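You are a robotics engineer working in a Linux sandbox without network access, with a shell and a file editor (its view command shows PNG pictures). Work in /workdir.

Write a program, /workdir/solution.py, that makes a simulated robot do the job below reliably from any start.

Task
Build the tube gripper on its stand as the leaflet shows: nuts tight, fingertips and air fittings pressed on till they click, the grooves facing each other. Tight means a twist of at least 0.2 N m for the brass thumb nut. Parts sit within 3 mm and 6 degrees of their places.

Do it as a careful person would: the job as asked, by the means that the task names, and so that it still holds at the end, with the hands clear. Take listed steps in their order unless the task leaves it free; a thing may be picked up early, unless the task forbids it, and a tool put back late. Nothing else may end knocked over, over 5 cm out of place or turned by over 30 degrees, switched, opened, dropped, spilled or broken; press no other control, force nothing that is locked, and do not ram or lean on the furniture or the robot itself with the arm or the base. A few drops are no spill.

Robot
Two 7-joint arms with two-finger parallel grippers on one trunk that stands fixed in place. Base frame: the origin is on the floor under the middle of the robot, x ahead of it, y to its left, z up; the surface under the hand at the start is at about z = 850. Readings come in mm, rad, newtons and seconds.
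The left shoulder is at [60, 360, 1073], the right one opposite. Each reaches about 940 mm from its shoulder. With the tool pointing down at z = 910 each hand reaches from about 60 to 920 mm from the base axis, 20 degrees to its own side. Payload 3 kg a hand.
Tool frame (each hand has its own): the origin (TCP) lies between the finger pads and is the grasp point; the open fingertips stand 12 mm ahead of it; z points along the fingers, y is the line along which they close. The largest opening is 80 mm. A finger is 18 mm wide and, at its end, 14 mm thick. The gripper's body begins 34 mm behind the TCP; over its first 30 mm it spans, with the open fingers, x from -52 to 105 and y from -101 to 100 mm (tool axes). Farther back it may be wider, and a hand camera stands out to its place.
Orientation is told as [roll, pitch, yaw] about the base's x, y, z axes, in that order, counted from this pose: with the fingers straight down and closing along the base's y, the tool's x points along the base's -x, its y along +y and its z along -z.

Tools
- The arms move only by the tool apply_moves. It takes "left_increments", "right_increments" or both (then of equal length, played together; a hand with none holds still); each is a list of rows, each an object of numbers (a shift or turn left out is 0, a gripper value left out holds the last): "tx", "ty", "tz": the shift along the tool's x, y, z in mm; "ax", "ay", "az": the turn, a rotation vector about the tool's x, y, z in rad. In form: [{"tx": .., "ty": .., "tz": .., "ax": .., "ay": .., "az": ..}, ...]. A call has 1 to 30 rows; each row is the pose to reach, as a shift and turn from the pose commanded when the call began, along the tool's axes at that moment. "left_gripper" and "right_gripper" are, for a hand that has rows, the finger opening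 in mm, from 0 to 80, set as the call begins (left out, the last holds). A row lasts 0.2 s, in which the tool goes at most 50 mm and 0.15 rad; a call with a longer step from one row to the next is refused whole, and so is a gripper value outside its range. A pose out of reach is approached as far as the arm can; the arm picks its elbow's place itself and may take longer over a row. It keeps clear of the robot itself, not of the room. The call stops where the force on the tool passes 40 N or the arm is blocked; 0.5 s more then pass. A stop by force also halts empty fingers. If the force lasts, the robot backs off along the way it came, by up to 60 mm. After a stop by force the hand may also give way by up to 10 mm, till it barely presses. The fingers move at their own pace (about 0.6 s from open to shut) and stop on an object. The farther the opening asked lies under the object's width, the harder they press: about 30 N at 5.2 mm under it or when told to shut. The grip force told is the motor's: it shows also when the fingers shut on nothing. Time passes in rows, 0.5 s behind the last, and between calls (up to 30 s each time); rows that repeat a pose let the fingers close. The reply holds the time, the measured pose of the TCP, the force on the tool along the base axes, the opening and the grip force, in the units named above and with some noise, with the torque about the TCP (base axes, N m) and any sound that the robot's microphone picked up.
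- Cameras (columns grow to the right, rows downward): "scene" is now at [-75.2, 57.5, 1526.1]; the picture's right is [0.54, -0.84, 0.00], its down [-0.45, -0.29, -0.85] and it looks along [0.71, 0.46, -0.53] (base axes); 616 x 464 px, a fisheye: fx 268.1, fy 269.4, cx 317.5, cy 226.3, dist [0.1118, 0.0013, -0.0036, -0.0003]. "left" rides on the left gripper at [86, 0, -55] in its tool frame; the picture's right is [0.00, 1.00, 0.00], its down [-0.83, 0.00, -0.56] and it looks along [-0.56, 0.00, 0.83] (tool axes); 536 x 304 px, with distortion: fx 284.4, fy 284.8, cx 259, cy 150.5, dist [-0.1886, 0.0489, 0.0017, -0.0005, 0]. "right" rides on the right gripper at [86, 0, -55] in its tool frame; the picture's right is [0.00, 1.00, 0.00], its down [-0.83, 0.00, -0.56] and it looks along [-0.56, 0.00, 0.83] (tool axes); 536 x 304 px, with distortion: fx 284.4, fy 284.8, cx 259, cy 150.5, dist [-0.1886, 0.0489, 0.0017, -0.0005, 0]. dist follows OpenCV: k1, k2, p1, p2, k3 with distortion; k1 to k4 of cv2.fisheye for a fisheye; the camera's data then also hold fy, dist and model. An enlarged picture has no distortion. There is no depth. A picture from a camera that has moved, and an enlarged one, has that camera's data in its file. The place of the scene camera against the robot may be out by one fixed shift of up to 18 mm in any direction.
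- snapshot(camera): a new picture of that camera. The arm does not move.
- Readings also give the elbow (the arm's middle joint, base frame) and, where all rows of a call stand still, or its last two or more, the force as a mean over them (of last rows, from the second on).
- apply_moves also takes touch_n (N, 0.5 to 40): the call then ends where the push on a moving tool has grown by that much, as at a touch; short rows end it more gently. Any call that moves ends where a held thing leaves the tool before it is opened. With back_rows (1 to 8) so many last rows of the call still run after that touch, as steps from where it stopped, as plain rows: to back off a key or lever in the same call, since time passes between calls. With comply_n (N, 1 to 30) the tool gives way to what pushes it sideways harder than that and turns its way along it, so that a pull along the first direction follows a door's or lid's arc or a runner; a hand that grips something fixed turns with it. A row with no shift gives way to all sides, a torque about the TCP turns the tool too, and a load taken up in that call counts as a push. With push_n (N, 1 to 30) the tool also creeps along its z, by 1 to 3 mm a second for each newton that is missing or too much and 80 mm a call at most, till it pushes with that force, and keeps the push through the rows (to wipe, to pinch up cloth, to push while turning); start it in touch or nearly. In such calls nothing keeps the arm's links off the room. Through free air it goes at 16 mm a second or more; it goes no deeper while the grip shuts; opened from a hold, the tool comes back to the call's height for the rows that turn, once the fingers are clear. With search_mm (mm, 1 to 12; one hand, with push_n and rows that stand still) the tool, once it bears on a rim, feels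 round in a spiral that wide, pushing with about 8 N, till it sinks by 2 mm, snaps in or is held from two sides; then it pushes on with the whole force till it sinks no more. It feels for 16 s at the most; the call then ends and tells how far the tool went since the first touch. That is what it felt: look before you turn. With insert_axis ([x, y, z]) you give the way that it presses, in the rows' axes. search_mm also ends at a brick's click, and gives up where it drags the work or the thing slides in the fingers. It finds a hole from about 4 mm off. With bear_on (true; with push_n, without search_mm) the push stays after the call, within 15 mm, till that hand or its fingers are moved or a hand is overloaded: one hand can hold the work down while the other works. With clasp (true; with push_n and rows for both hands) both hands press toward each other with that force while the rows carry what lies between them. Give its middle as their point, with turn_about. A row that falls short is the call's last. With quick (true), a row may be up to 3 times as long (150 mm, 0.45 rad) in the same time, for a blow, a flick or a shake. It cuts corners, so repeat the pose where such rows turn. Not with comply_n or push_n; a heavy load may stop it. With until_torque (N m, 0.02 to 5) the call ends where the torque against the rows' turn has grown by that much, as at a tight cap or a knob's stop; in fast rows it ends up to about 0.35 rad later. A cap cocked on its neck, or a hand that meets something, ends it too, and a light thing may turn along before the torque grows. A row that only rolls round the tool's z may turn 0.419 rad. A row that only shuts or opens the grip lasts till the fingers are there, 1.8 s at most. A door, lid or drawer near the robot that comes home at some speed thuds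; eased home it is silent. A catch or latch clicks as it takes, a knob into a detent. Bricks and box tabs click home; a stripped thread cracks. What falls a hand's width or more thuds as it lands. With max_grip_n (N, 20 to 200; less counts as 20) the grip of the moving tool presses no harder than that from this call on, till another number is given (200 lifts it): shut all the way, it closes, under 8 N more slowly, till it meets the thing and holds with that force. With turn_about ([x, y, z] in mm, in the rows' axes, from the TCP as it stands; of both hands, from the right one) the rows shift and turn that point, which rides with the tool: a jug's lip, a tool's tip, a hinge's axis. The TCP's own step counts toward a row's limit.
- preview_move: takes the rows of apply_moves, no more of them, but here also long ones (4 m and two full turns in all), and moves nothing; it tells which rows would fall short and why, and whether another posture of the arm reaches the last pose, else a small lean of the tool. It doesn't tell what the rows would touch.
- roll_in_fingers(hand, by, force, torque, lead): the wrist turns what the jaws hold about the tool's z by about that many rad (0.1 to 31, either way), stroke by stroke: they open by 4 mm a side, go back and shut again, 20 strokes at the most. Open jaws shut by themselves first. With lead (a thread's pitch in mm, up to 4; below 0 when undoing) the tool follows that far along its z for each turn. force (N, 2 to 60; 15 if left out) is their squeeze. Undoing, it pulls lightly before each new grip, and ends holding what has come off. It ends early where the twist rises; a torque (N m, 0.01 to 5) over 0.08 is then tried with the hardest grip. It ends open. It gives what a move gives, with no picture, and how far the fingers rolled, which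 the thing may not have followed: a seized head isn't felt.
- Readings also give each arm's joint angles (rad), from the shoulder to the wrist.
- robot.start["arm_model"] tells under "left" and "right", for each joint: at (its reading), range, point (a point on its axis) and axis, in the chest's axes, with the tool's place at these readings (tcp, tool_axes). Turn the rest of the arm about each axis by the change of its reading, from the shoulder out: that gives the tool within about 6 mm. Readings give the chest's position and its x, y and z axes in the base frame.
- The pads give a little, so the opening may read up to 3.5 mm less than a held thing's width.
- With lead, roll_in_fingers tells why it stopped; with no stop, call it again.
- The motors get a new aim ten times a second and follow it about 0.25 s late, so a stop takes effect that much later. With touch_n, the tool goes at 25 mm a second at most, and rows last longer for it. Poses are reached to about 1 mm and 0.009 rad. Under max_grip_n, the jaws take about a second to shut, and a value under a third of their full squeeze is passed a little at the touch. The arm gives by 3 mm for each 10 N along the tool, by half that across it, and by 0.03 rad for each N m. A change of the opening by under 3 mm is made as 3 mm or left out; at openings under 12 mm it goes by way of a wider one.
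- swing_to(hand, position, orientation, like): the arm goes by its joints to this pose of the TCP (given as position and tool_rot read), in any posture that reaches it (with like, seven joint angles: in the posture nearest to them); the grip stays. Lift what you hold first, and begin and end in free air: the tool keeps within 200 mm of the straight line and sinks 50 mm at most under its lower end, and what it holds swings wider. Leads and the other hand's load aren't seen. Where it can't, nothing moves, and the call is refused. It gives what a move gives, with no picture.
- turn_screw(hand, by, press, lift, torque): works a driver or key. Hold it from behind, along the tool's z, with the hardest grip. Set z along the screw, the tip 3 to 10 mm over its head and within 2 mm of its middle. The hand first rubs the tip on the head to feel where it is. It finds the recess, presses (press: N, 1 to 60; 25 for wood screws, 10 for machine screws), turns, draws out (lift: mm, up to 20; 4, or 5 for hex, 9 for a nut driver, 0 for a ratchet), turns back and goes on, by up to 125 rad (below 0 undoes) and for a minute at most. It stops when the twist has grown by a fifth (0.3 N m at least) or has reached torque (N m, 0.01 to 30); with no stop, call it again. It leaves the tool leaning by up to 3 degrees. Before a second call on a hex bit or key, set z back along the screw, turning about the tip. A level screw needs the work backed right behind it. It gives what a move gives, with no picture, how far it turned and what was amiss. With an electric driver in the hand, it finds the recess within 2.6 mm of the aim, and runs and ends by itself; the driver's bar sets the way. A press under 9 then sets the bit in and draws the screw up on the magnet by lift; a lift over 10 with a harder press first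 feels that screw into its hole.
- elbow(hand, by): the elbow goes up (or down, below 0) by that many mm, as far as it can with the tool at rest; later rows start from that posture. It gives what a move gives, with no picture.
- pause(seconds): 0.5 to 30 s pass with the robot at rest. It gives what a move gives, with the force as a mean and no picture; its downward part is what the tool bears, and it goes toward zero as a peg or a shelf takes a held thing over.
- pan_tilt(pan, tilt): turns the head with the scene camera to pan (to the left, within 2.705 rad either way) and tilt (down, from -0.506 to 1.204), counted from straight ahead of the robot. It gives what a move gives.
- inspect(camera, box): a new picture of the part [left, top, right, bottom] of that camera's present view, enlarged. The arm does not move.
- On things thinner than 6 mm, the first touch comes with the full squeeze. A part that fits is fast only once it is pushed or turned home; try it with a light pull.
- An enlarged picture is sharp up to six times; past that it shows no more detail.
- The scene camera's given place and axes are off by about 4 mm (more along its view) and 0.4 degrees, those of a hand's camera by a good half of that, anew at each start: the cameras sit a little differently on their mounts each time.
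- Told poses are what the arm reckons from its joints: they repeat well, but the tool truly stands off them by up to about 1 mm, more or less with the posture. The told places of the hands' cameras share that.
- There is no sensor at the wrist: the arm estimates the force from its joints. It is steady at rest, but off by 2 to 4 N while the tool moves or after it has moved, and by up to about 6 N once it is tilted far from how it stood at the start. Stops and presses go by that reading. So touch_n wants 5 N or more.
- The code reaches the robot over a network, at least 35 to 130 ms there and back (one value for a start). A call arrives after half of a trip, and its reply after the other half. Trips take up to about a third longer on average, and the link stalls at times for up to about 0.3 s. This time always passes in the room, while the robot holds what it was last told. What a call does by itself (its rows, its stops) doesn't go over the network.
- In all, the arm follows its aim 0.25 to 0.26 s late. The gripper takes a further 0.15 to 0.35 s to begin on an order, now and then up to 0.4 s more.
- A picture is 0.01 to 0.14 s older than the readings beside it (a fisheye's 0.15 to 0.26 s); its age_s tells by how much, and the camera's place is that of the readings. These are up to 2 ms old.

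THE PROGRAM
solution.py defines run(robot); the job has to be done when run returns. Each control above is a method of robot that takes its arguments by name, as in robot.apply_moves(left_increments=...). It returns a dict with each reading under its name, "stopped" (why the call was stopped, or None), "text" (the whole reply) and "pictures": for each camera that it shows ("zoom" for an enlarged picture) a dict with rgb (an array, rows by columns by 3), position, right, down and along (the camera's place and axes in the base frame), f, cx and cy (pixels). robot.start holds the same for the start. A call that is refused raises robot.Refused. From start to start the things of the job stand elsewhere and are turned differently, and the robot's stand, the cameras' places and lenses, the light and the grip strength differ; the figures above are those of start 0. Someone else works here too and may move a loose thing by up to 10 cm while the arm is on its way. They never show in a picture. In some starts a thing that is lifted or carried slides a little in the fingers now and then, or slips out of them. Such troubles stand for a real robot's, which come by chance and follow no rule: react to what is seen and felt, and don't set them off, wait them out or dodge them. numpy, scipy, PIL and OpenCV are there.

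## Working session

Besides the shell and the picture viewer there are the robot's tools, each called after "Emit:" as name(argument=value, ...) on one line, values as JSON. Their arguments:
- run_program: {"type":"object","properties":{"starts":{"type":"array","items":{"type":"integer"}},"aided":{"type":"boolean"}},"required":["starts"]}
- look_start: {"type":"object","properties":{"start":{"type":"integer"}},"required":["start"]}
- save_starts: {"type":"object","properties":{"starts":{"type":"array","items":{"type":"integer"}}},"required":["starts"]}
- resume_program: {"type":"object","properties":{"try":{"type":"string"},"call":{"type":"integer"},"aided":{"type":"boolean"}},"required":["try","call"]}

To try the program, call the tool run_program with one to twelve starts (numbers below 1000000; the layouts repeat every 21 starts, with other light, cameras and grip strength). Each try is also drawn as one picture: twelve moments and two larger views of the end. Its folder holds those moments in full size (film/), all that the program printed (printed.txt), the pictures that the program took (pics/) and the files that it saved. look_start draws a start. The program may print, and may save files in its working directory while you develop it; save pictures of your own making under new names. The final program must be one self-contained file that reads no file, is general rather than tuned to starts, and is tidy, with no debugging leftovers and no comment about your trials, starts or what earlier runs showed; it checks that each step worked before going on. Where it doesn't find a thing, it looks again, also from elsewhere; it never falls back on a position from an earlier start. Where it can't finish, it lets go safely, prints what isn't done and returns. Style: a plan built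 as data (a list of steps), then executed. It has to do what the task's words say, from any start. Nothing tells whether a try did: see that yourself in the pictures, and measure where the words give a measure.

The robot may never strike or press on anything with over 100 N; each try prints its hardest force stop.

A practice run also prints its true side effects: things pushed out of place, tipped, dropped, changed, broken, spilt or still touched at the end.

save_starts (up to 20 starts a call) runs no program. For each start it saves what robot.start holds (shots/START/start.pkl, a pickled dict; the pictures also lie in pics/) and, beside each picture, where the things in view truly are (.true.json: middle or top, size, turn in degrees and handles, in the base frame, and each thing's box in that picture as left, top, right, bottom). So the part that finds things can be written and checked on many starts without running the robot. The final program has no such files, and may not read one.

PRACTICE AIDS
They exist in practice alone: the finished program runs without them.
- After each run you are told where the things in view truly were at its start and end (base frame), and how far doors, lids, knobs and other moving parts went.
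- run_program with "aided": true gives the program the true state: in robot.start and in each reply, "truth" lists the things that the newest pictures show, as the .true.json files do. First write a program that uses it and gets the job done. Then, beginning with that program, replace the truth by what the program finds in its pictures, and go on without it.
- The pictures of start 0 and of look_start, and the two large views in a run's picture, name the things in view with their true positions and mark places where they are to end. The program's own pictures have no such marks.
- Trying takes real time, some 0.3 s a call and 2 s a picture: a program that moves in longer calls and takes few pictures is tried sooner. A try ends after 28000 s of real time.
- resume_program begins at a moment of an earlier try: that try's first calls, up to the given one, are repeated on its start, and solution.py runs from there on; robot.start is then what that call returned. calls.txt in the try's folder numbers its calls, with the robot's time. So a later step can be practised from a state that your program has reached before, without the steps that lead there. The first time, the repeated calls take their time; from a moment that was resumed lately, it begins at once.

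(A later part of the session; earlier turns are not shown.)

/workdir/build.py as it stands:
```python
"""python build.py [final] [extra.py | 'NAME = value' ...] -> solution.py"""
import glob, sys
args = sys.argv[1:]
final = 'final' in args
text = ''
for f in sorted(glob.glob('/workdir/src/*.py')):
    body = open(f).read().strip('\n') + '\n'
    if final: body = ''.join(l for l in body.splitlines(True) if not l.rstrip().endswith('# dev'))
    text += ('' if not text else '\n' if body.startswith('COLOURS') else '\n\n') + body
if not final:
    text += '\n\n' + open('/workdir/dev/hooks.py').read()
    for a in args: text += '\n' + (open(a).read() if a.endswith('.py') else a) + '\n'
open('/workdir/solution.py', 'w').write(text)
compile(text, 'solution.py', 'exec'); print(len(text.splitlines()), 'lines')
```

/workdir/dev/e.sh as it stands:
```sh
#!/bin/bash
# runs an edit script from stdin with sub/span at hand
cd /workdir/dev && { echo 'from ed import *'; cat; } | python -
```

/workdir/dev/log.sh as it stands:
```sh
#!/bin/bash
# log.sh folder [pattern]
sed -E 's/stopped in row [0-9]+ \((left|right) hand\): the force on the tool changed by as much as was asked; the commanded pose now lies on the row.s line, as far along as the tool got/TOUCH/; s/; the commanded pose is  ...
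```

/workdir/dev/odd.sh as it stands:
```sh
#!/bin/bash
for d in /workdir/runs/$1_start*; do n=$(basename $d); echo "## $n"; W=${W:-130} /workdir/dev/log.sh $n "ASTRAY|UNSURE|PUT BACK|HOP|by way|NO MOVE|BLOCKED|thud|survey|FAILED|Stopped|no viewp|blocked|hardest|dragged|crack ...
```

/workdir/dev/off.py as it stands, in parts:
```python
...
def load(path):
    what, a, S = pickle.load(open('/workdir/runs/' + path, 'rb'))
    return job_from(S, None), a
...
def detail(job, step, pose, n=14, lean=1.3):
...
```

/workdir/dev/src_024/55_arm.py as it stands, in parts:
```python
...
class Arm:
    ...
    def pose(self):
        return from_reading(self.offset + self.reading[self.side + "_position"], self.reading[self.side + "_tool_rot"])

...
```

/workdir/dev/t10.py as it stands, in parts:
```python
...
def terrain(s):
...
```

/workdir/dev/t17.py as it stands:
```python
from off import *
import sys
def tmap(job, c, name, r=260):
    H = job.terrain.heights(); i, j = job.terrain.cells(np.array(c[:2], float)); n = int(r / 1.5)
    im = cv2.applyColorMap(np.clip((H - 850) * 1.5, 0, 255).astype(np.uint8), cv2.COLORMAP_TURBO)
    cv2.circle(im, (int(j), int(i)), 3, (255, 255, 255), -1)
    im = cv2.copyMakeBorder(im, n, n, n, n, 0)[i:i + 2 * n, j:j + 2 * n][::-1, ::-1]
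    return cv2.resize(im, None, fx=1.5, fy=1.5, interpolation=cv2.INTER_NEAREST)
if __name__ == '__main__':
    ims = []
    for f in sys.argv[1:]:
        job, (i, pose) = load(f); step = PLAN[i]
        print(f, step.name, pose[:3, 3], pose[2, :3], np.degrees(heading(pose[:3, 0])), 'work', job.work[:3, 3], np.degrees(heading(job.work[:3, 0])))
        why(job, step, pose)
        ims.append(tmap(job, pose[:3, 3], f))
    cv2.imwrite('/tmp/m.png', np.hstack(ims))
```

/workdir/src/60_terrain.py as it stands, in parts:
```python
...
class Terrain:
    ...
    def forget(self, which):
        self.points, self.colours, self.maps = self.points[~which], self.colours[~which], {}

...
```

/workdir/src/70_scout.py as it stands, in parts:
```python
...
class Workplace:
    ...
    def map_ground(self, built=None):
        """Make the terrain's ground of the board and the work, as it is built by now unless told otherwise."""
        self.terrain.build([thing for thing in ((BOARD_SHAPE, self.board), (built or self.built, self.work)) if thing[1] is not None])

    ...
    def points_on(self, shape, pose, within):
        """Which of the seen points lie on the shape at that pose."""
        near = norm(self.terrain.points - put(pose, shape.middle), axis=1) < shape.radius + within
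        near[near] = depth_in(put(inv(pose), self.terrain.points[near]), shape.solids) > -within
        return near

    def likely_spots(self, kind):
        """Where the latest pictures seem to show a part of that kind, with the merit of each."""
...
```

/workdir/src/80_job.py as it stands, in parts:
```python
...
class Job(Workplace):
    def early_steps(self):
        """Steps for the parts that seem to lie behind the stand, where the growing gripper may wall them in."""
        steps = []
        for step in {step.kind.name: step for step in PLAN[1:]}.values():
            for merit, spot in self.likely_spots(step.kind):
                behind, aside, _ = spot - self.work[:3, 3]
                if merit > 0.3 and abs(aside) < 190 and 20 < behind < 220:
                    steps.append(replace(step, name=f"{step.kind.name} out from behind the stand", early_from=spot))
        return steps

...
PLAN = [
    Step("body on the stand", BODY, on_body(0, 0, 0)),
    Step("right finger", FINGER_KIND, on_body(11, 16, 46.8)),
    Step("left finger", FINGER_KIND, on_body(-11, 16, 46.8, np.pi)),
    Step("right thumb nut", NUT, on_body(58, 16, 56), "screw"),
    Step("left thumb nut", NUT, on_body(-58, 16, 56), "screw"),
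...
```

```bash
cd /workdir/dev; cat > t19.py <<'EOF'
from off import *
from t17 import tmap
import glob, time
ims = []
for s, f in ((0, '0527'), (11, '0579')):
    late, (i, pose) = load('024_start%d/state/%s_nomove.pkl' % (s, f))
    job, _ = load(sorted(glob.glob('/workdir/runs/024_start%d/state/*_step.pkl' % s))[0].replace('/workdir/runs/', ''))
    job.work = late.work; job.map_ground()
    job.terrain.forget(job.points_on(PLAN[i].kind.shape, pose, 6))
    detail(job, PLAN[i], pose, 6); ims.append(tmap(job, pose[:3, 3], ''))
cv2.imwrite('/tmp/m.png', np.hstack(ims))
EOF
python t19.py
```

```text
left
  head/slant (140, 45) w 25.2 tcp [875. 158. 880.] fingers -2.9 hand -0.9 room 0.17 wrist 133 [0.1  0.97 0.23 1.31 0.79 0.25 1.9 ]
  head/slant (155, 40) w 25.2 tcp [870. 159. 875.] fingers -4.0 hand 0.2 room 0.05 wrist 86 [ 0.14  0.95  0.15  1.4   0.22  0.12 -3.6 ]
  head/slant (-40, -25) w 25.2 tcp [872. 160. 878.] fingers -4.1 hand 1.6 room 0.53 wrist 137 [ 0.17  1.    0.08  1.15  0.22  0.62 -0.65]
  head/slant (-40, -20) w 25.2 tcp [872. 160. 878.] fingers -4.3 hand 10.0 room 0.42 wrist 155 [ 0.19  1.04  0.06  1.04  0.15  0.76 -0.58]
  head/slant (-130, 45) w 25.2 tcp [875. 153. 880.] fingers -4.3 hand -1.5 room 0.19 wrist 79 [ 0.41  1.19 -0.07  0.81 -0.82  1.04 -1.48]
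  head/slant (155, 35) w 25.2 tcp [870. 159. 876.] fingers -4.5 hand 7.1 room 0.13 wrist 96 [ 0.17  0.95  0.1   1.35  0.17  0.25 -3.52]
right
left
  head/slant (-14, 0) w 19.2 tcp [799.  82. 870.] fingers -22.3 hand 14.8 room 0.30 wrist 185 [ 0.33  1.06  0.05  0.92 -0.04  1.16  0.12]
  head/slant (-14, -5) w 19.2 tcp [802.  82. 870.] fingers -22.6 hand 15.7 room 0.45 wrist 175 [ 0.33  0.99  0.05  1.07 -0.06  0.99  0.13]
  head/slant (-14, -10) w 19.2 tcp [805.  81. 871.] fingers -23.2 hand 17.6 room 0.57 wrist 169 [ 0.33  0.94  0.05  1.19 -0.08  0.84  0.15]
  head/slant (-14, -15) w 19.2 tcp [804.  81. 871.] fingers -23.5 hand 13.2 room 0.69 wrist 157 [ 0.32  0.89  0.05  1.31 -0.1   0.68  0.17]
  head/slant (166, 15) w 19.2 tcp [804.  81. 871.] fingers -23.5 hand -17.0 room 0.67 wrist 157 [ 0.32  0.89  0.05  1.31 -0.1   0.68 -2.97]
  head/slant (166, 20) w 19.2 tcp [803.  81. 871.] fingers -23.9 hand 6.1 room 0.70 wrist 143 [ 0.32  0.86  0.05  1.41 -0.13  0.53 -2.95]
right
  head/slant (166, 30) w 19.2 tcp [802.  82. 871.] fingers -24.4 hand 6.0 room 0.10 wrist 138 [ 0.6   1.24 -0.01  0.72 -0.5   0.89 -2.03]
  head/slant (-14, -30) w 19.2 tcp [802.  82. 871.] fingers -24.4 hand -19.9 room 0.10 wrist 138 [ 0.6   1.23 -0.01  0.72 -0.5   0.89  1.11]
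  head/slant (166, 35) w 19.2 tcp [801.  82. 871.] fingers -24.7 hand -0.2 room 0.22 wrist 131 [ 0.61  1.18 -0.02  0.84 -0.63  0.8  -1.91]
  head/slant (166, 40) w 19.2 tcp [800.  82. 871.] fingers -24.9 hand -6.5 room 0.30 wrist 125 [ 0.62  1.15 -0.03  0.92 -0.76  0.74 -1.79]
  head/slant (166, 45) w 19.2 tcp [799.  82. 870.] fingers -25.0 hand -12.9 room 0.35 wrist 119 [ 0.63  1.13 -0.04  0.97 -0.91  0.71 -1.66]
  head/slant (166, 50) w 19.2 tcp [799.  82. 870.] fingers -25.1 hand -19.4 room 0.38 wrist 131 [ 0.64  1.12 -0.06  1.   -1.05  0.69 -1.52]
```

View /tmp/m.png

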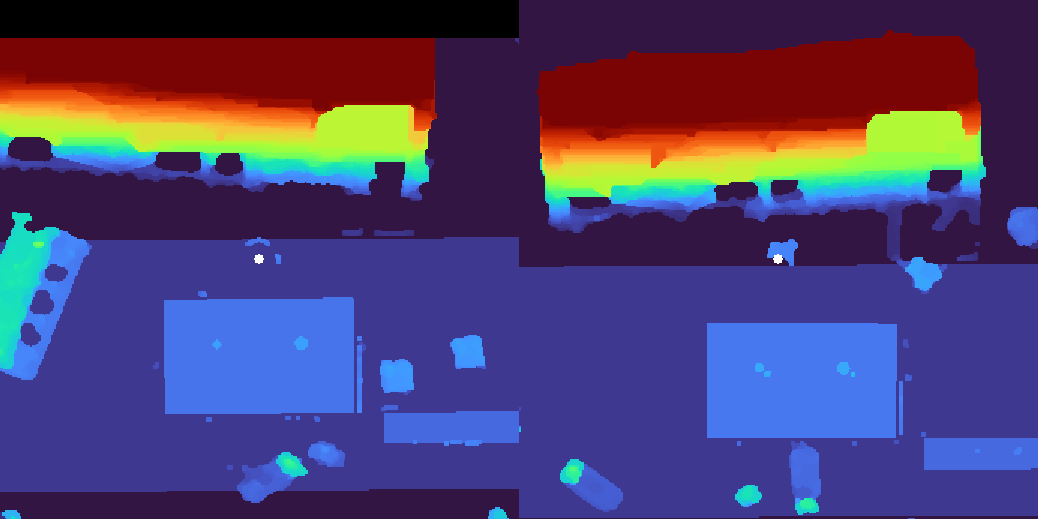

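```bash
cd /workdir; dev/e.sh <<'EOF'
sub('80_job.py', '''                if merit > 0.3 and abs(aside) < 190 and 20 < behind < 220:
''', '''                if merit > 0.4 and abs(aside) < 190 and 20 < behind < 220 and all(norm(spot - other.early_from) > 15 for other in steps):
''')
sub('80_job.py', '''            for merit, spot in self.likely_spots(step.kind):
                behind''', '''            for merit, spot in self.likely_spots(step.kind):
                behind''')
EOF
python build.py
```

```text
1855 lines
```

Emit:
run_program(starts=[0,10,11,14,16,17])

```text
start 0: the program ran to its end; ended at 1807 s after 1203 calls; force stops 0; side effects: none; picture: runs/025_start0/film.png
truly, at the start (base frame, mm): service stand middle [782.0, 154.0, 873.0], turned -89.0 degrees; gripper body middle [840.0, 390.0, 891.0], turned -22.0 degrees; gripper finger middle [609.0, 423.0, 877.0], turned 99.0 degrees; jaw sensor middle [739.0, -145.0, 879.0], turned -31.0 degrees; gripper finger middle [660.0, 144.0, 885.0], turned 121.0 degrees; jaw sensor middle [619.0, -85.0, 871.0], turned -56.0 degrees; grooved fingertip middle [786.0, -53.0, 869.0], turned -79.0 degrees; brass thumb nut middle [798.0, -124.0, 866.0], turned 55.0 degrees; air fitting middle [683.0, 88.0, 865.0], turned 68.0 degrees; grooved fingertip middle [761.0, 18.0, 869.0], turned -174.0 degrees; brass thumb nut middle [879.0, 154.0, 866.0], turned 101.0 degrees; air fitting middle [850.0, -146.0, 865.0], turned -94.0 degrees
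truly, at the end (base frame, mm): service stand middle [782.0, 154.0, 873.0], turned -89.0 degrees; gripper body middle [778.0, 154.0, 908.0], turned -89.0 degrees; gripper finger middle [794.0, 115.0, 949.0], turned -89.0 degrees; jaw sensor middle [751.0, 207.0, 900.0], turned -20.0 degrees; gripper finger middle [793.0, 193.0, 949.0], turned 92.0 degrees; jaw sensor middle [753.0, 99.0, 900.0], turned -31.0 degrees; grooved fingertip middle [794.0, 140.0, 975.0], turned -88.0 degrees; brass thumb nut middle [795.0, 96.0, 939.0], turned -154.0 degrees; air fitting middle [752.0, 135.0, 898.0], turned -169.0 degrees; grooved fingertip middle [794.0, 167.0, 975.0], turned 91.0 degrees; brass thumb nut middle [793.0, 212.0, 939.0], turned -25.0 degrees; air fitting middle [752.0, 171.0, 898.0], turned -9.0 degrees; blank tube middle [671.0, 626.0, 905.0], turned -90.0 degrees; sample tube middle [671.0, 678.0, 905.0], turned -90.0 degrees
The gripper is built.

start 10: the program ran to its end; ended at 1286 s after 863 calls; force stops 0; side effects: none; picture: runs/025_start10/film.png
truly, at the start (base frame, mm): service stand middle [618.0, 210.0, 873.0], turned -90.0 degrees; gripper body middle [694.0, 405.0, 891.0], turned -170.0 degrees; gripper finger middle [490.0, 511.0, 885.0], turned 120.0 degrees; jaw sensor middle [509.0, 266.0, 879.0], turned -46.0 degrees; gripper finger middle [508.0, 210.0, 885.0], turned -160.0 degrees; jaw sensor middle [470.0, -11.0, 871.0], turned -21.0 degrees; grooved fingertip middle [782.0, -77.0, 861.0], turned -26.0 degrees; brass thumb nut middle [635.0, -14.0, 866.0], turned 47.0 degrees; air fitting middle [549.0, -85.0, 865.0], turned -160.0 degrees; grooved fingertip middle [603.0, 40.0, 869.0], turned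 -44.0 degrees; brass thumb nut middle [704.0, -43.0, 866.0], turned -19.0 degrees; air fitting middle [605.0, -92.0, 865.0], turned 50.0 degrees; gripper kit board middle [610.0, 210.0, 860.0], turned -90.0 degrees; blank tube middle [521.0, 676.0, 905.0], turned -90.0 degrees; glass test tube middle [547.0, 727.0, 905.0], turned -90.0 degrees; lab beaker middle [680.0, 690.0, 897.0], turned -70.0 degrees
truly, at the end (base frame, mm): service stand middle [617.0, 210.0, 873.0], turned -90.0 degrees; gripper body middle [613.0, 209.0, 908.0], turned -90.0 degrees; gripper finger middle [629.0, 248.0, 949.0], turned 89.0 degrees; jaw sensor middle [586.0, 263.0, 900.0], turned -30.0 degrees; gripper finger middle [629.0, 170.0, 949.0], turned -90.0 degrees; grooved fingertip middle [628.0, 222.0, 975.0], turned 90.0 degrees; brass thumb nut middle [629.0, 151.0, 939.0], turned 29.0 degrees; air fitting middle [587.0, 227.0, 898.0], turned 153.0 degrees; grooved fingertip middle [629.0, 196.0, 975.0], turned -90.0 degrees; brass thumb nut middle [629.0, 267.0, 939.0], turned -38.0 degrees; air fitting middle [587.0, 191.0, 898.0], turned -142.0 degrees; blank tube middle [521.0, 676.0, 905.0], turned -90.0 degrees; sample tube middle [521.0, 728.0, 905.0], turned -90.0 degrees; glass test tube middle [547.0, 727.0, 905.0], turned -90.0 degrees; cream tube rack middle [535.0, 740.0, 881.0], turned -90.0 degrees
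The gripper is built.

start 11: the program ran to its end; ended at 1386 s after 945 calls; force stops 0; side effects: none; picture: runs/025_start11/film.png
truly, at the start (base frame, mm): service stand middle [668.0, 60.0, 873.0], turned -90.0 degrees; gripper body middle [686.0, 398.0, 889.0], turned -169.0 degrees; gripper finger middle [568.0, 57.0, 885.0], turned 3.0 degrees; jaw sensor middle [724.0, -290.0, 871.0], turned -44.0 degrees; gripper finger middle [564.0, 271.0, 885.0], turned -127.0 degrees; jaw sensor middle [553.0, 114.0, 879.0], turned -116.0 degrees; grooved fingertip middle [803.0, 81.0, 860.0], turned 76.0 degrees; brass thumb nut middle [732.0, -220.0, 866.0], turned -56.0 degrees; air fitting middle [514.0, -56.0, 857.0], turned 28.0 degrees; grooved fingertip middle [778.0, -61.0, 869.0], turned -63.0 degrees; brass thumb nut middle [823.0, -163.0, 858.0], turned -13.0 degrees; air fitting middle [627.0, -301.0, 857.0], turned 116.0 degrees; gripper kit board middle [660.0, 60.0, 860.0], turned -90.0 degrees; blank tube middle [571.0, 526.0, 905.0], turned -90.0 degrees; gripper leaflet middle [937.0, 104.0, 983.0], turned -86.0 degrees; lab beaker middle [730.0, 540.0, 897.0], turned -70.0 degrees
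truly, at the end (base frame, mm): service stand middle [669.0, 60.0, 873.0], turned -90.0 degrees; gripper body middle [664.0, 60.0, 908.0], turned -90.0 degrees; gripper finger middle [681.0, 99.0, 949.0], turned 91.0 degrees; jaw sensor middle [639.0, 6.0, 900.0], turned 21.0 degrees; gripper finger middle [680.0, 21.0, 949.0], turned -91.0 degrees; jaw sensor middle [639.0, 114.0, 900.0], turned -76.0 degrees; grooved fingertip middle [681.0, 74.0, 975.0], turned 90.0 degrees; brass thumb nut middle [680.0, 2.0, 939.0], turned -66.0 degrees; air fitting middle [638.0, 42.0, 898.0], turned -138.0 degrees; grooved fingertip middle [681.0, 47.0, 975.0], turned -90.0 degrees; brass thumb nut middle [681.0, 118.0, 939.0], turned -15.0 degrees; air fitting middle [639.0, 78.0, 898.0], turned -161.0 degrees; blank tube middle [571.0, 526.0, 905.0], turned -90.0 degrees; cream tube rack middle [585.0, 590.0, 881.0], turned -90.0 degrees; lab beaker middle [730.0, 540.0, 897.0], turned -70.0 degrees
The gripper is built.

start 14: the program ran to its end; ended at 684 s after 462 calls; force stops 3, the hardest at 40 N; side effects: none; picture: runs/025_start14/film.png
truly, at the start (base frame, mm): service stand middle [624.0, 158.0, 873.0], turned -89.0 degrees; gripper body middle [731.0, 416.0, 891.0], turned -88.0 degrees; gripper finger middle [472.0, 336.0, 877.0], turned -96.0 degrees; jaw sensor middle [527.0, 175.0, 879.0], turned 156.0 degrees; gripper finger middle [557.0, 409.0, 885.0], turned -55.0 degrees; jaw sensor middle [527.0, -54.0, 879.0], turned -128.0 degrees; grooved fingertip middle [763.0, 2.0, 860.0], turned 62.0 degrees; brass thumb nut middle [710.0, 260.0, 866.0], turned -98.0 degrees; air fitting middle [521.0, 30.0, 865.0],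 turned 57.0 degrees; grooved fingertip middle [728.0, -52.0, 869.0], turned -176.0 degrees; brass thumb nut middle [696.0, -126.0, 866.0], turned 9.0 degrees; air fitting middle [596.0, -140.0, 865.0], turned 130.0 degrees; blank tube middle [521.0, 626.0, 905.0], turned -90.0 degrees; gripper kit board middle [616.0, 158.0, 860.0], turned -89.0 degrees; sample tube middle [521.0, 678.0, 905.0], turned -90.0 degrees; glass test tube middle [547.0, 677.0, 905.0], turned -90.0 degrees
truly, at the end (base frame, mm): service stand middle [623.0, 157.0, 873.0], turned -89.0 degrees; gripper body middle [715.0, 404.0, 891.0], turned -89.0 degrees; gripper finger middle [472.0, 336.0, 877.0], turned -96.0 degrees; jaw sensor middle [526.0, 174.0, 879.0], turned 156.0 degrees; gripper finger middle [556.0, 409.0, 885.0], turned -55.0 degrees; jaw sensor middle [526.0, -55.0, 879.0], turned -127.0 degrees; grooved fingertip middle [763.0, 2.0, 860.0], turned 62.0 degrees; brass thumb nut middle [709.0, 259.0, 866.0], turned -98.0 degrees; air fitting middle [522.0, 28.0, 865.0], turned -30.0 degrees; grooved fingertip middle [727.0, -52.0, 869.0], turned -176.0 degrees; brass thumb nut middle [695.0, -127.0, 866.0], turned 9.0 degrees; air fitting middle [597.0, -139.0, 865.0], turned 43.0 degrees; blank tube middle [521.0, 626.0, 905.0], turned -90.0 degrees; sample tube middle [521.0, 678.0, 905.0], turned -90.0 degrees; glass test tube middle [547.0, 677.0, 905.0], turned -90.0 degrees; cream tube rack middle [535.0, 690.0, 881.0], turned -90.0 degrees
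Stopped: could not fit the gripper body
Not done: body on the stand, right finger, left finger, right thumb nut, left thumb nut, right fingertip, left fingertip, right air fitting, left air fitting, right jaw sensor, left jaw sensor

start 16: the program ran to its end; ended at 1664 s after 1107 calls; force stops 0; side effects: none; picture: runs/025_start16/film.png
truly, at the start (base frame, mm): service stand middle [677.0, 97.0, 873.0], turned -89.0 degrees; gripper body middle [712.0, 421.0, 890.0], turned -177.0 degrees; gripper finger middle [586.0, 392.0, 885.0], turned -8.0 degrees; jaw sensor middle [568.0, 178.0, 879.0], turned 38.0 degrees; gripper finger middle [549.0, 322.0, 885.0], turned -162.0 degrees; jaw sensor middle [515.0, -62.0, 871.0], turned -38.0 degrees; grooved fingertip middle [754.0, -106.0, 869.0], turned 96.0 degrees; brass thumb nut middle [668.0, -60.0, 866.0], turned -72.0 degrees; air fitting middle [571.0, 64.0, 865.0], turned 46.0 degrees; grooved fingertip middle [787.0, 136.0, 869.0], turned 30.0 degrees; brass thumb nut middle [813.0, -101.0, 858.0], turned 48.0 degrees; air fitting middle [550.0, 13.0, 865.0], turned 18.0 degrees; gripper kit board middle [669.0, 96.0, 860.0], turned -89.0 degrees; blank tube middle [571.0, 576.0, 905.0], turned -90.0 degrees; glass test tube middle [597.0, 627.0, 905.0], turned -90.0 degrees; lab beaker middle [730.0, 590.0, 897.0], turned -70.0 degrees
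truly, at the end (base frame, mm): service stand middle [678.0, 97.0, 873.0], turned -89.0 degrees; gripper body middle [674.0, 97.0, 908.0], turned -89.0 degrees; gripper finger middle [690.0, 59.0, 949.0], turned -89.0 degrees; jaw sensor middle [649.0, 43.0, 900.0], turned 65.0 degrees; gripper finger middle [689.0, 137.0, 949.0], turned 91.0 degrees; jaw sensor middle [647.0, 151.0, 900.0], turned 12.0 degrees; grooved fingertip middle [690.0, 84.0, 975.0], turned -90.0 degrees; brass thumb nut middle [689.0, 155.0, 939.0], turned -75.0 degrees; air fitting middle [647.0, 115.0, 898.0], turned 86.0 degrees; grooved fingertip middle [689.0, 111.0, 975.0], turned 91.0 degrees; brass thumb nut middle [691.0, 39.0, 939.0], turned 64.0 degrees; air fitting middle [648.0, 79.0, 898.0], turned -143.0 degrees; blank tube middle [571.0, 576.0, 905.0], turned -90.0 degrees; sample tube middle [571.0, 628.0, 905.0], turned -90.0 degrees; glass test tube middle [597.0, 627.0, 905.0], turned -90.0 degrees; cream tube rack middle [585.0, 640.0, 881.0], turned -90.0 degrees
The gripper is built.

start 17: the program ran to its end; ended at 1414 s after 925 calls; force stops 0; side effects: none; picture: runs/025_start17/film.png
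truly, at the start (base frame, mm): service stand middle [741.0, 213.0, 873.0], turned -92.0 degrees; gripper body middle [786.0, 461.0, 891.0], turned 44.0 degrees; gripper finger middle [630.0, 305.0, 885.0], turned 93.0 degrees; jaw sensor middle [742.0, -93.0, 879.0], turned -29.0 degrees; gripper finger middle [585.0, 524.0, 859.0], turned 65.0 degrees; jaw sensor middle [570.0, 86.0, 871.0], turned 26.0 degrees; grooved fingertip middle [728.0, 4.0, 869.0], turned -103.0 degrees; brass thumb nut middle [865.0, -3.0, 863.0], turned -95.0 degrees; air fitting middle [616.0, 21.0, 865.0], turned -164.0 degrees; grooved fingertip middle [762.0, 40.0, 869.0], turned 144.0 degrees; brass thumb nut middle [729.0, 89.0, 866.0], turned -108.0 degrees; air fitting middle [486.0, -124.0, 857.0], turned 33.0 degrees; gripper kit board middle [733.0, 214.0, 860.0], turned -92.0 degrees
truly, at the end (base frame, mm): service stand middle [742.0, 213.0, 873.0], turned -92.0 degrees; gripper body middle [738.0, 213.0, 908.0], turned -92.0 degrees; gripper finger middle [752.0, 173.0, 949.0], turned -92.0 degrees; jaw sensor middle [714.0, 268.0, 900.0], turned 64.0 degrees; gripper finger middle [755.0, 251.0, 949.0], turned 89.0 degrees; jaw sensor middle [710.0, 160.0, 900.0], turned 59.0 degrees; grooved fingertip middle [754.0, 226.0, 975.0], turned 87.0 degrees; brass thumb nut middle [756.0, 270.0, 939.0], turned 126.0 degrees; air fitting middle [712.0, 232.0, 898.0], turned -161.0 degrees; grooved fingertip middle [752.0, 199.0, 975.0], turned -92.0 degrees; brass thumb nut middle [751.0, 155.0, 939.0], turned -99.0 degrees; air fitting middle [711.0, 196.0, 898.0], turned 23.0 degrees; blank tube middle [621.0, 676.0, 905.0], turned -90.0 degrees
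truly, parts that move: left glassware cupboard door turns from 0 (shut) to 108 (open) degrees: 0 at the start, 0 to 0 on the way, 0 at the end
The gripper is built.
```

```bash
cd /workdir; W=200 dev/log.sh 025_start14 | head -50; N=25 W=130 dev/odd.sh 025 | grep -v start14 | head -150
```

```text
 2 3s swung left [-0.21 -0.58 -0.07 2.29 -0.04 1.42 -0.26]
 4 6s swung right [-0.19 -0.58 -0.08 2.3 -0.04 1.42 -0.25]
 7 8s calibrate 0.69
 10 9s calibrate 0.84
 12 11s board [622.23 157.37] 254.32 618.63
 78 70s survey [615.85 157.6 859. ] 0.49 109736
 81 78s swung right [-0.2 -0.58 -0.08 2.3 -0.04 1.42 -0.26]
 91 91s examine left 0.81 score 262 at [625.5 158. 872.9] up [-0.01 -0.01 1. ] low 858.1
 91 91s likely finger [(0.76, [555.0, 409.0]), (0.72, [471.0, 337.0]), (0.57, [970.0, -180.0]), (0.34, [952.0, -119.0])]
 91 91s likely thumb nut [(0.65, [699.0, -131.0]), (0.6, [699.0, -131.0]), (0.59, [699.0, -131.0]), (0.58, [712.0, 262.0])]
 91 91s likely fingertip [(0.51, [728.0, -52.0]), (0.42, [760.0, 4.0])]
 91 91s likely air fitting [(0.58, [521.0, 31.0]), (0.45, [598.0, -143.0]), (0.0, [879.0, 564.0]), (0.0, [808.0, 128.0])]
 91 91s likely jaw sensor [(0.76, [526.0, 176.0]), (0.66, [526.0, -51.0]), (0.33, [783.0, 10.0]), (0.32, [785.0, 9.0])]
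 91 91s ===== thumb nut out from behind the stand
 102 111s examine left thumb nut 0.65 score 36 col 0.88 at [711.6 259.7 865.5] up [-0. -0.01 1. ] low 857.4
 102 111s future cost 0.36
 102 111s future cost 0.36
 109 120s ===== thumb nut out from behind the stand
 119 134s examine left thumb nut 0.31 score -12 col 0.02 at [766.1 1.2 867. ] up [-0.71 0.07 0.7 ] low 855.3 UNSURE
 126 143s likely thumb nut [(0.82, [710.0, 261.0]), (0.76, [697.0, -128.0]), (0.45, [487.0, 68.0]), (0.29, [611.0, 473.0])]
 136 157s examine left thumb nut 0.66 score 38 col 0.96 at [711.8 259.8 865.6] up [0.01 -0.02 1. ] low 857.4
 136 157s future cost 0.25
 136 157s future cost 0.25
 143 166s ===== fingertip out from behind the stand
 153 178s examine left fingertip 0.83 score 79 col 0.89 at [762.5 2.7 860.8] up [0. 1. 0.] low 850.7
 153 178s future cost 2.54
 153 178s future cost 2.54
 160 187s ===== body on the stand
 160 187s likely gripper body [(0.68, [730.0, 417.0]), (0.25, [524.0, -53.0]), (0.18, [526.0, 177.0]), (0.18, [510.0, 396.0])]
 169 200s examine left gripper body 0.74 score 433 at [731.4 415.6 891.8] up [-0. 0.01 1. ] low 858.3
 169 200s NO MOVE
 175 213s touch left TOUCH [0.29 0.35 -1.6 ] slant 0.0 heading -0.0 0.9
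 176 217s dragged [-44.7 -44.7 0. ] stopped in row 17 (left hand): the force on the tool passed its limit at 40 N (the readings are from after the stop)
 187 229s examine left gripper body 0.77 score 488 at [725.2 409.5 892.1] up [-0. 0.01 1. ] low 858.5
 187 229s NO MOVE
 193 242s touch left TOUCH [-0.81 -0.42 -1.86] slant 0.0 heading -0.0 -0.1
 195 247s dragged [-44.7 -44.7 0. ] None
 206 260s examine left gripper body 0.75 score 443 at [725. 409.4 892.1] up [-0. 0.01 1. ] low 858.5
 206 260s NO MOVE
 212 272s touch left TOUCH [-0.47 -0.03 -1.56] slant 0.0 heading -0.0 1.8
 214 278s dragged [-44.7 -44.7 0. ] None
 225 291s examine left gripper body 0.76 score 452 at [725.2 409.3 892. ] up [-0. 0.02 1. ] low 858.4
 225 291s NO MOVE
 231 303s touch left TOUCH [1.56 -0.02 -1.49] slant 0.0 heading -0.0 0.8
 233 309s dragged [-44.7 -44.7 0. ] None
 244 322s examine left gripper body 0.75 score 443 at [724.8 409.4 892.1] up [0. 0.02 1. ] low 858.4
 244 322s NO MOVE
 250 334s touch left TOUCH [-0.48 -0.7 -1.69] slant 0.0 heading -0.0 2.1
 252 340s dragged [-44.7 -44.7 0. ] None
 263 352s examine left gripper body 0.76 score 454 at [724.6 409.2 891.9] up [-0. 0.02 1. ] low 858.4
## 025_start0
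 178 247s by way of home
 180 253s by way of home
 180 253s PUT BACK
 235 341s ASTRAY (array([671.52, 125.86, 954.66]),)
 283 415s pregrasp thumb nut 0.02 score -52 col 0.04 at [794.4 -123.9 867.1] up [-0.01 -0.01 1. ] low 859.0 d [-3.21 -0.07 -0. ] [
 283 415s ASTRAY (array([797.59, -123.78, 867.11]),)
 294 431s examine right thumb nut 0.30 score -14 col 0.02 at [806.6 -144.6 876.7] up [0.99 -0. -0.12] low 863.2 UNSURE
 757 1136s pregrasp fingertip 0.47 score 7 at [758.1 19.7 870.1] up [-0.01 0. 1. ] low 859.0 d [-2.36 -0.11 -0. ] [-0.1 -0.1 0.3] 
 757 1136s ASTRAY (array([760.5 , 19.79, 870.07]),)
 860 1300s ASTRAY (array([696.09, -68.01, 924.02]),)
 870 1312s examine right air fitting 0.33 score -6 col 0.01 at [719. -68.6 866.7] up [0.79 0.1 0.61] low 855.8 UNSURE
1029 1524s survey [772.08 153.27 859. ] 0.5 87034
1050 1558s ASTRAY (array([563.96, -6.37, 897.68]),)
1072 1593s ASTRAY (array([563.85, 2.09, 881.34]),)
## 025_start10
 164 218s examine right finger 0.49 score 30 at [702.6 -76.8 860.5] up [0.25 0.97 -0.02] low 844.8 UNSURE
 203 279s ASTRAY (array([629.24, 251.27, 949.96]),)
 604 876s ASTRAY (array([606.35, -38.68, 921.63]),)
 617 894s pregrasp fingertip 0.28 score -17 col 0.71 at [633.5 -46.1 871.7] up [0.18 -0.98 0.1 ] low 859.0 d [1.17 -0.88 -0. ] [0.
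 617 894s ASTRAY (array([632.31, -45.23, 871.67]),)
## 025_start11
 119 134s examine left thumb nut 0.31 score -12 col 0.02 at [766.1 1.2 867. ] up [-0.71 0.07 0.7 ] low 855.3 UNSURE
 169 200s NO MOVE
 176 217s dragged [-44.7 -44.7 0. ] stopped in row 17 (left hand): the force on the tool passed its limit at 40 N (the readings ar
 187 229s NO MOVE
 195 247s dragged [-44.7 -44.7 0. ] None
 206 260s NO MOVE
 214 278s dragged [-44.7 -44.7 0. ] None
 225 291s NO MOVE
 233 309s dragged [-44.7 -44.7 0. ] None
 244 322s NO MOVE
 252 340s dragged [-44.7 -44.7 0. ] None
 263 352s NO MOVE
 271 370s dragged [-44.7 -44.7 0. ] None
 282 383s NO MOVE
 289 400s dragged [-44.7 -44.7 0. ] stopped in row 14 (left hand): the force on the tool passed its limit at 40 N (the readings ar
 300 412s NO MOVE
 307 428s dragged [-58.4 -24.19 0. ] stopped in row 13 (left hand): the force on the tool passed its limit at 40 N (the readings a
 318 440s NO MOVE
 326 458s dragged [-44.7 -44.7 0. ] None
 337 471s NO MOVE
 345 489s dragged [-44.7 -44.7 0. ] None
 356 501s NO MOVE
 364 519s dragged [-44.7 -44.7 0. ] None
 375 532s NO MOVE
 381 548s dragged [-58.4 -24.19 0. ] None
## 025_start16
 115 133s examine left gripper body 0.31 score -126 at [577.8 131.9 898.4] up [-0. 0.07 1. ] low 862.7 UNSURE
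 134 169s ASTRAY (array([711.98, 405.01, 938.85]),)
 767 1169s pregrasp air fitting 0.15 score -28 col 0.03 at [568.7 62.7 866.1] up [-1. 0. -0.01] low 859.0 d [-1.57 -0.24 -0. ] [0.
 767 1169s ASTRAY (array([570.25, 62.94, 866.14]),)
 781 1193s examine left air fitting 0.35 score -5 col 0.02 at [552.4 57. 872.3] up [0.39 -0.05 0.92] low 858.2 UNSURE
 814 1251s ASTRAY (array([555.41, 135.14, 923. ]),)
 828 1276s examine left air fitting 0.39 score -1 col 0.01 at [552.7 130.4 865.1] up [0.99 0.15 -0.05] low 857.7 UNSURE
 902 1353s survey [667.81 97.22 859. ] 1.48 102149
 972 1424s survey [667.59 96.32 859. ] 1.45 109154
## 025_start17
 874 1335s SOUND heard: thud 'thud'
 874 1335s ASTRAY (array([727.4 , 127.22, 1009.98]),)
 884 1346s examine left jaw sensor 0.38 score -1 col 0.08 at [716. 143.5 879.5] up [0.54 -0.07 -0.84] low 859.3 UNSURE
```

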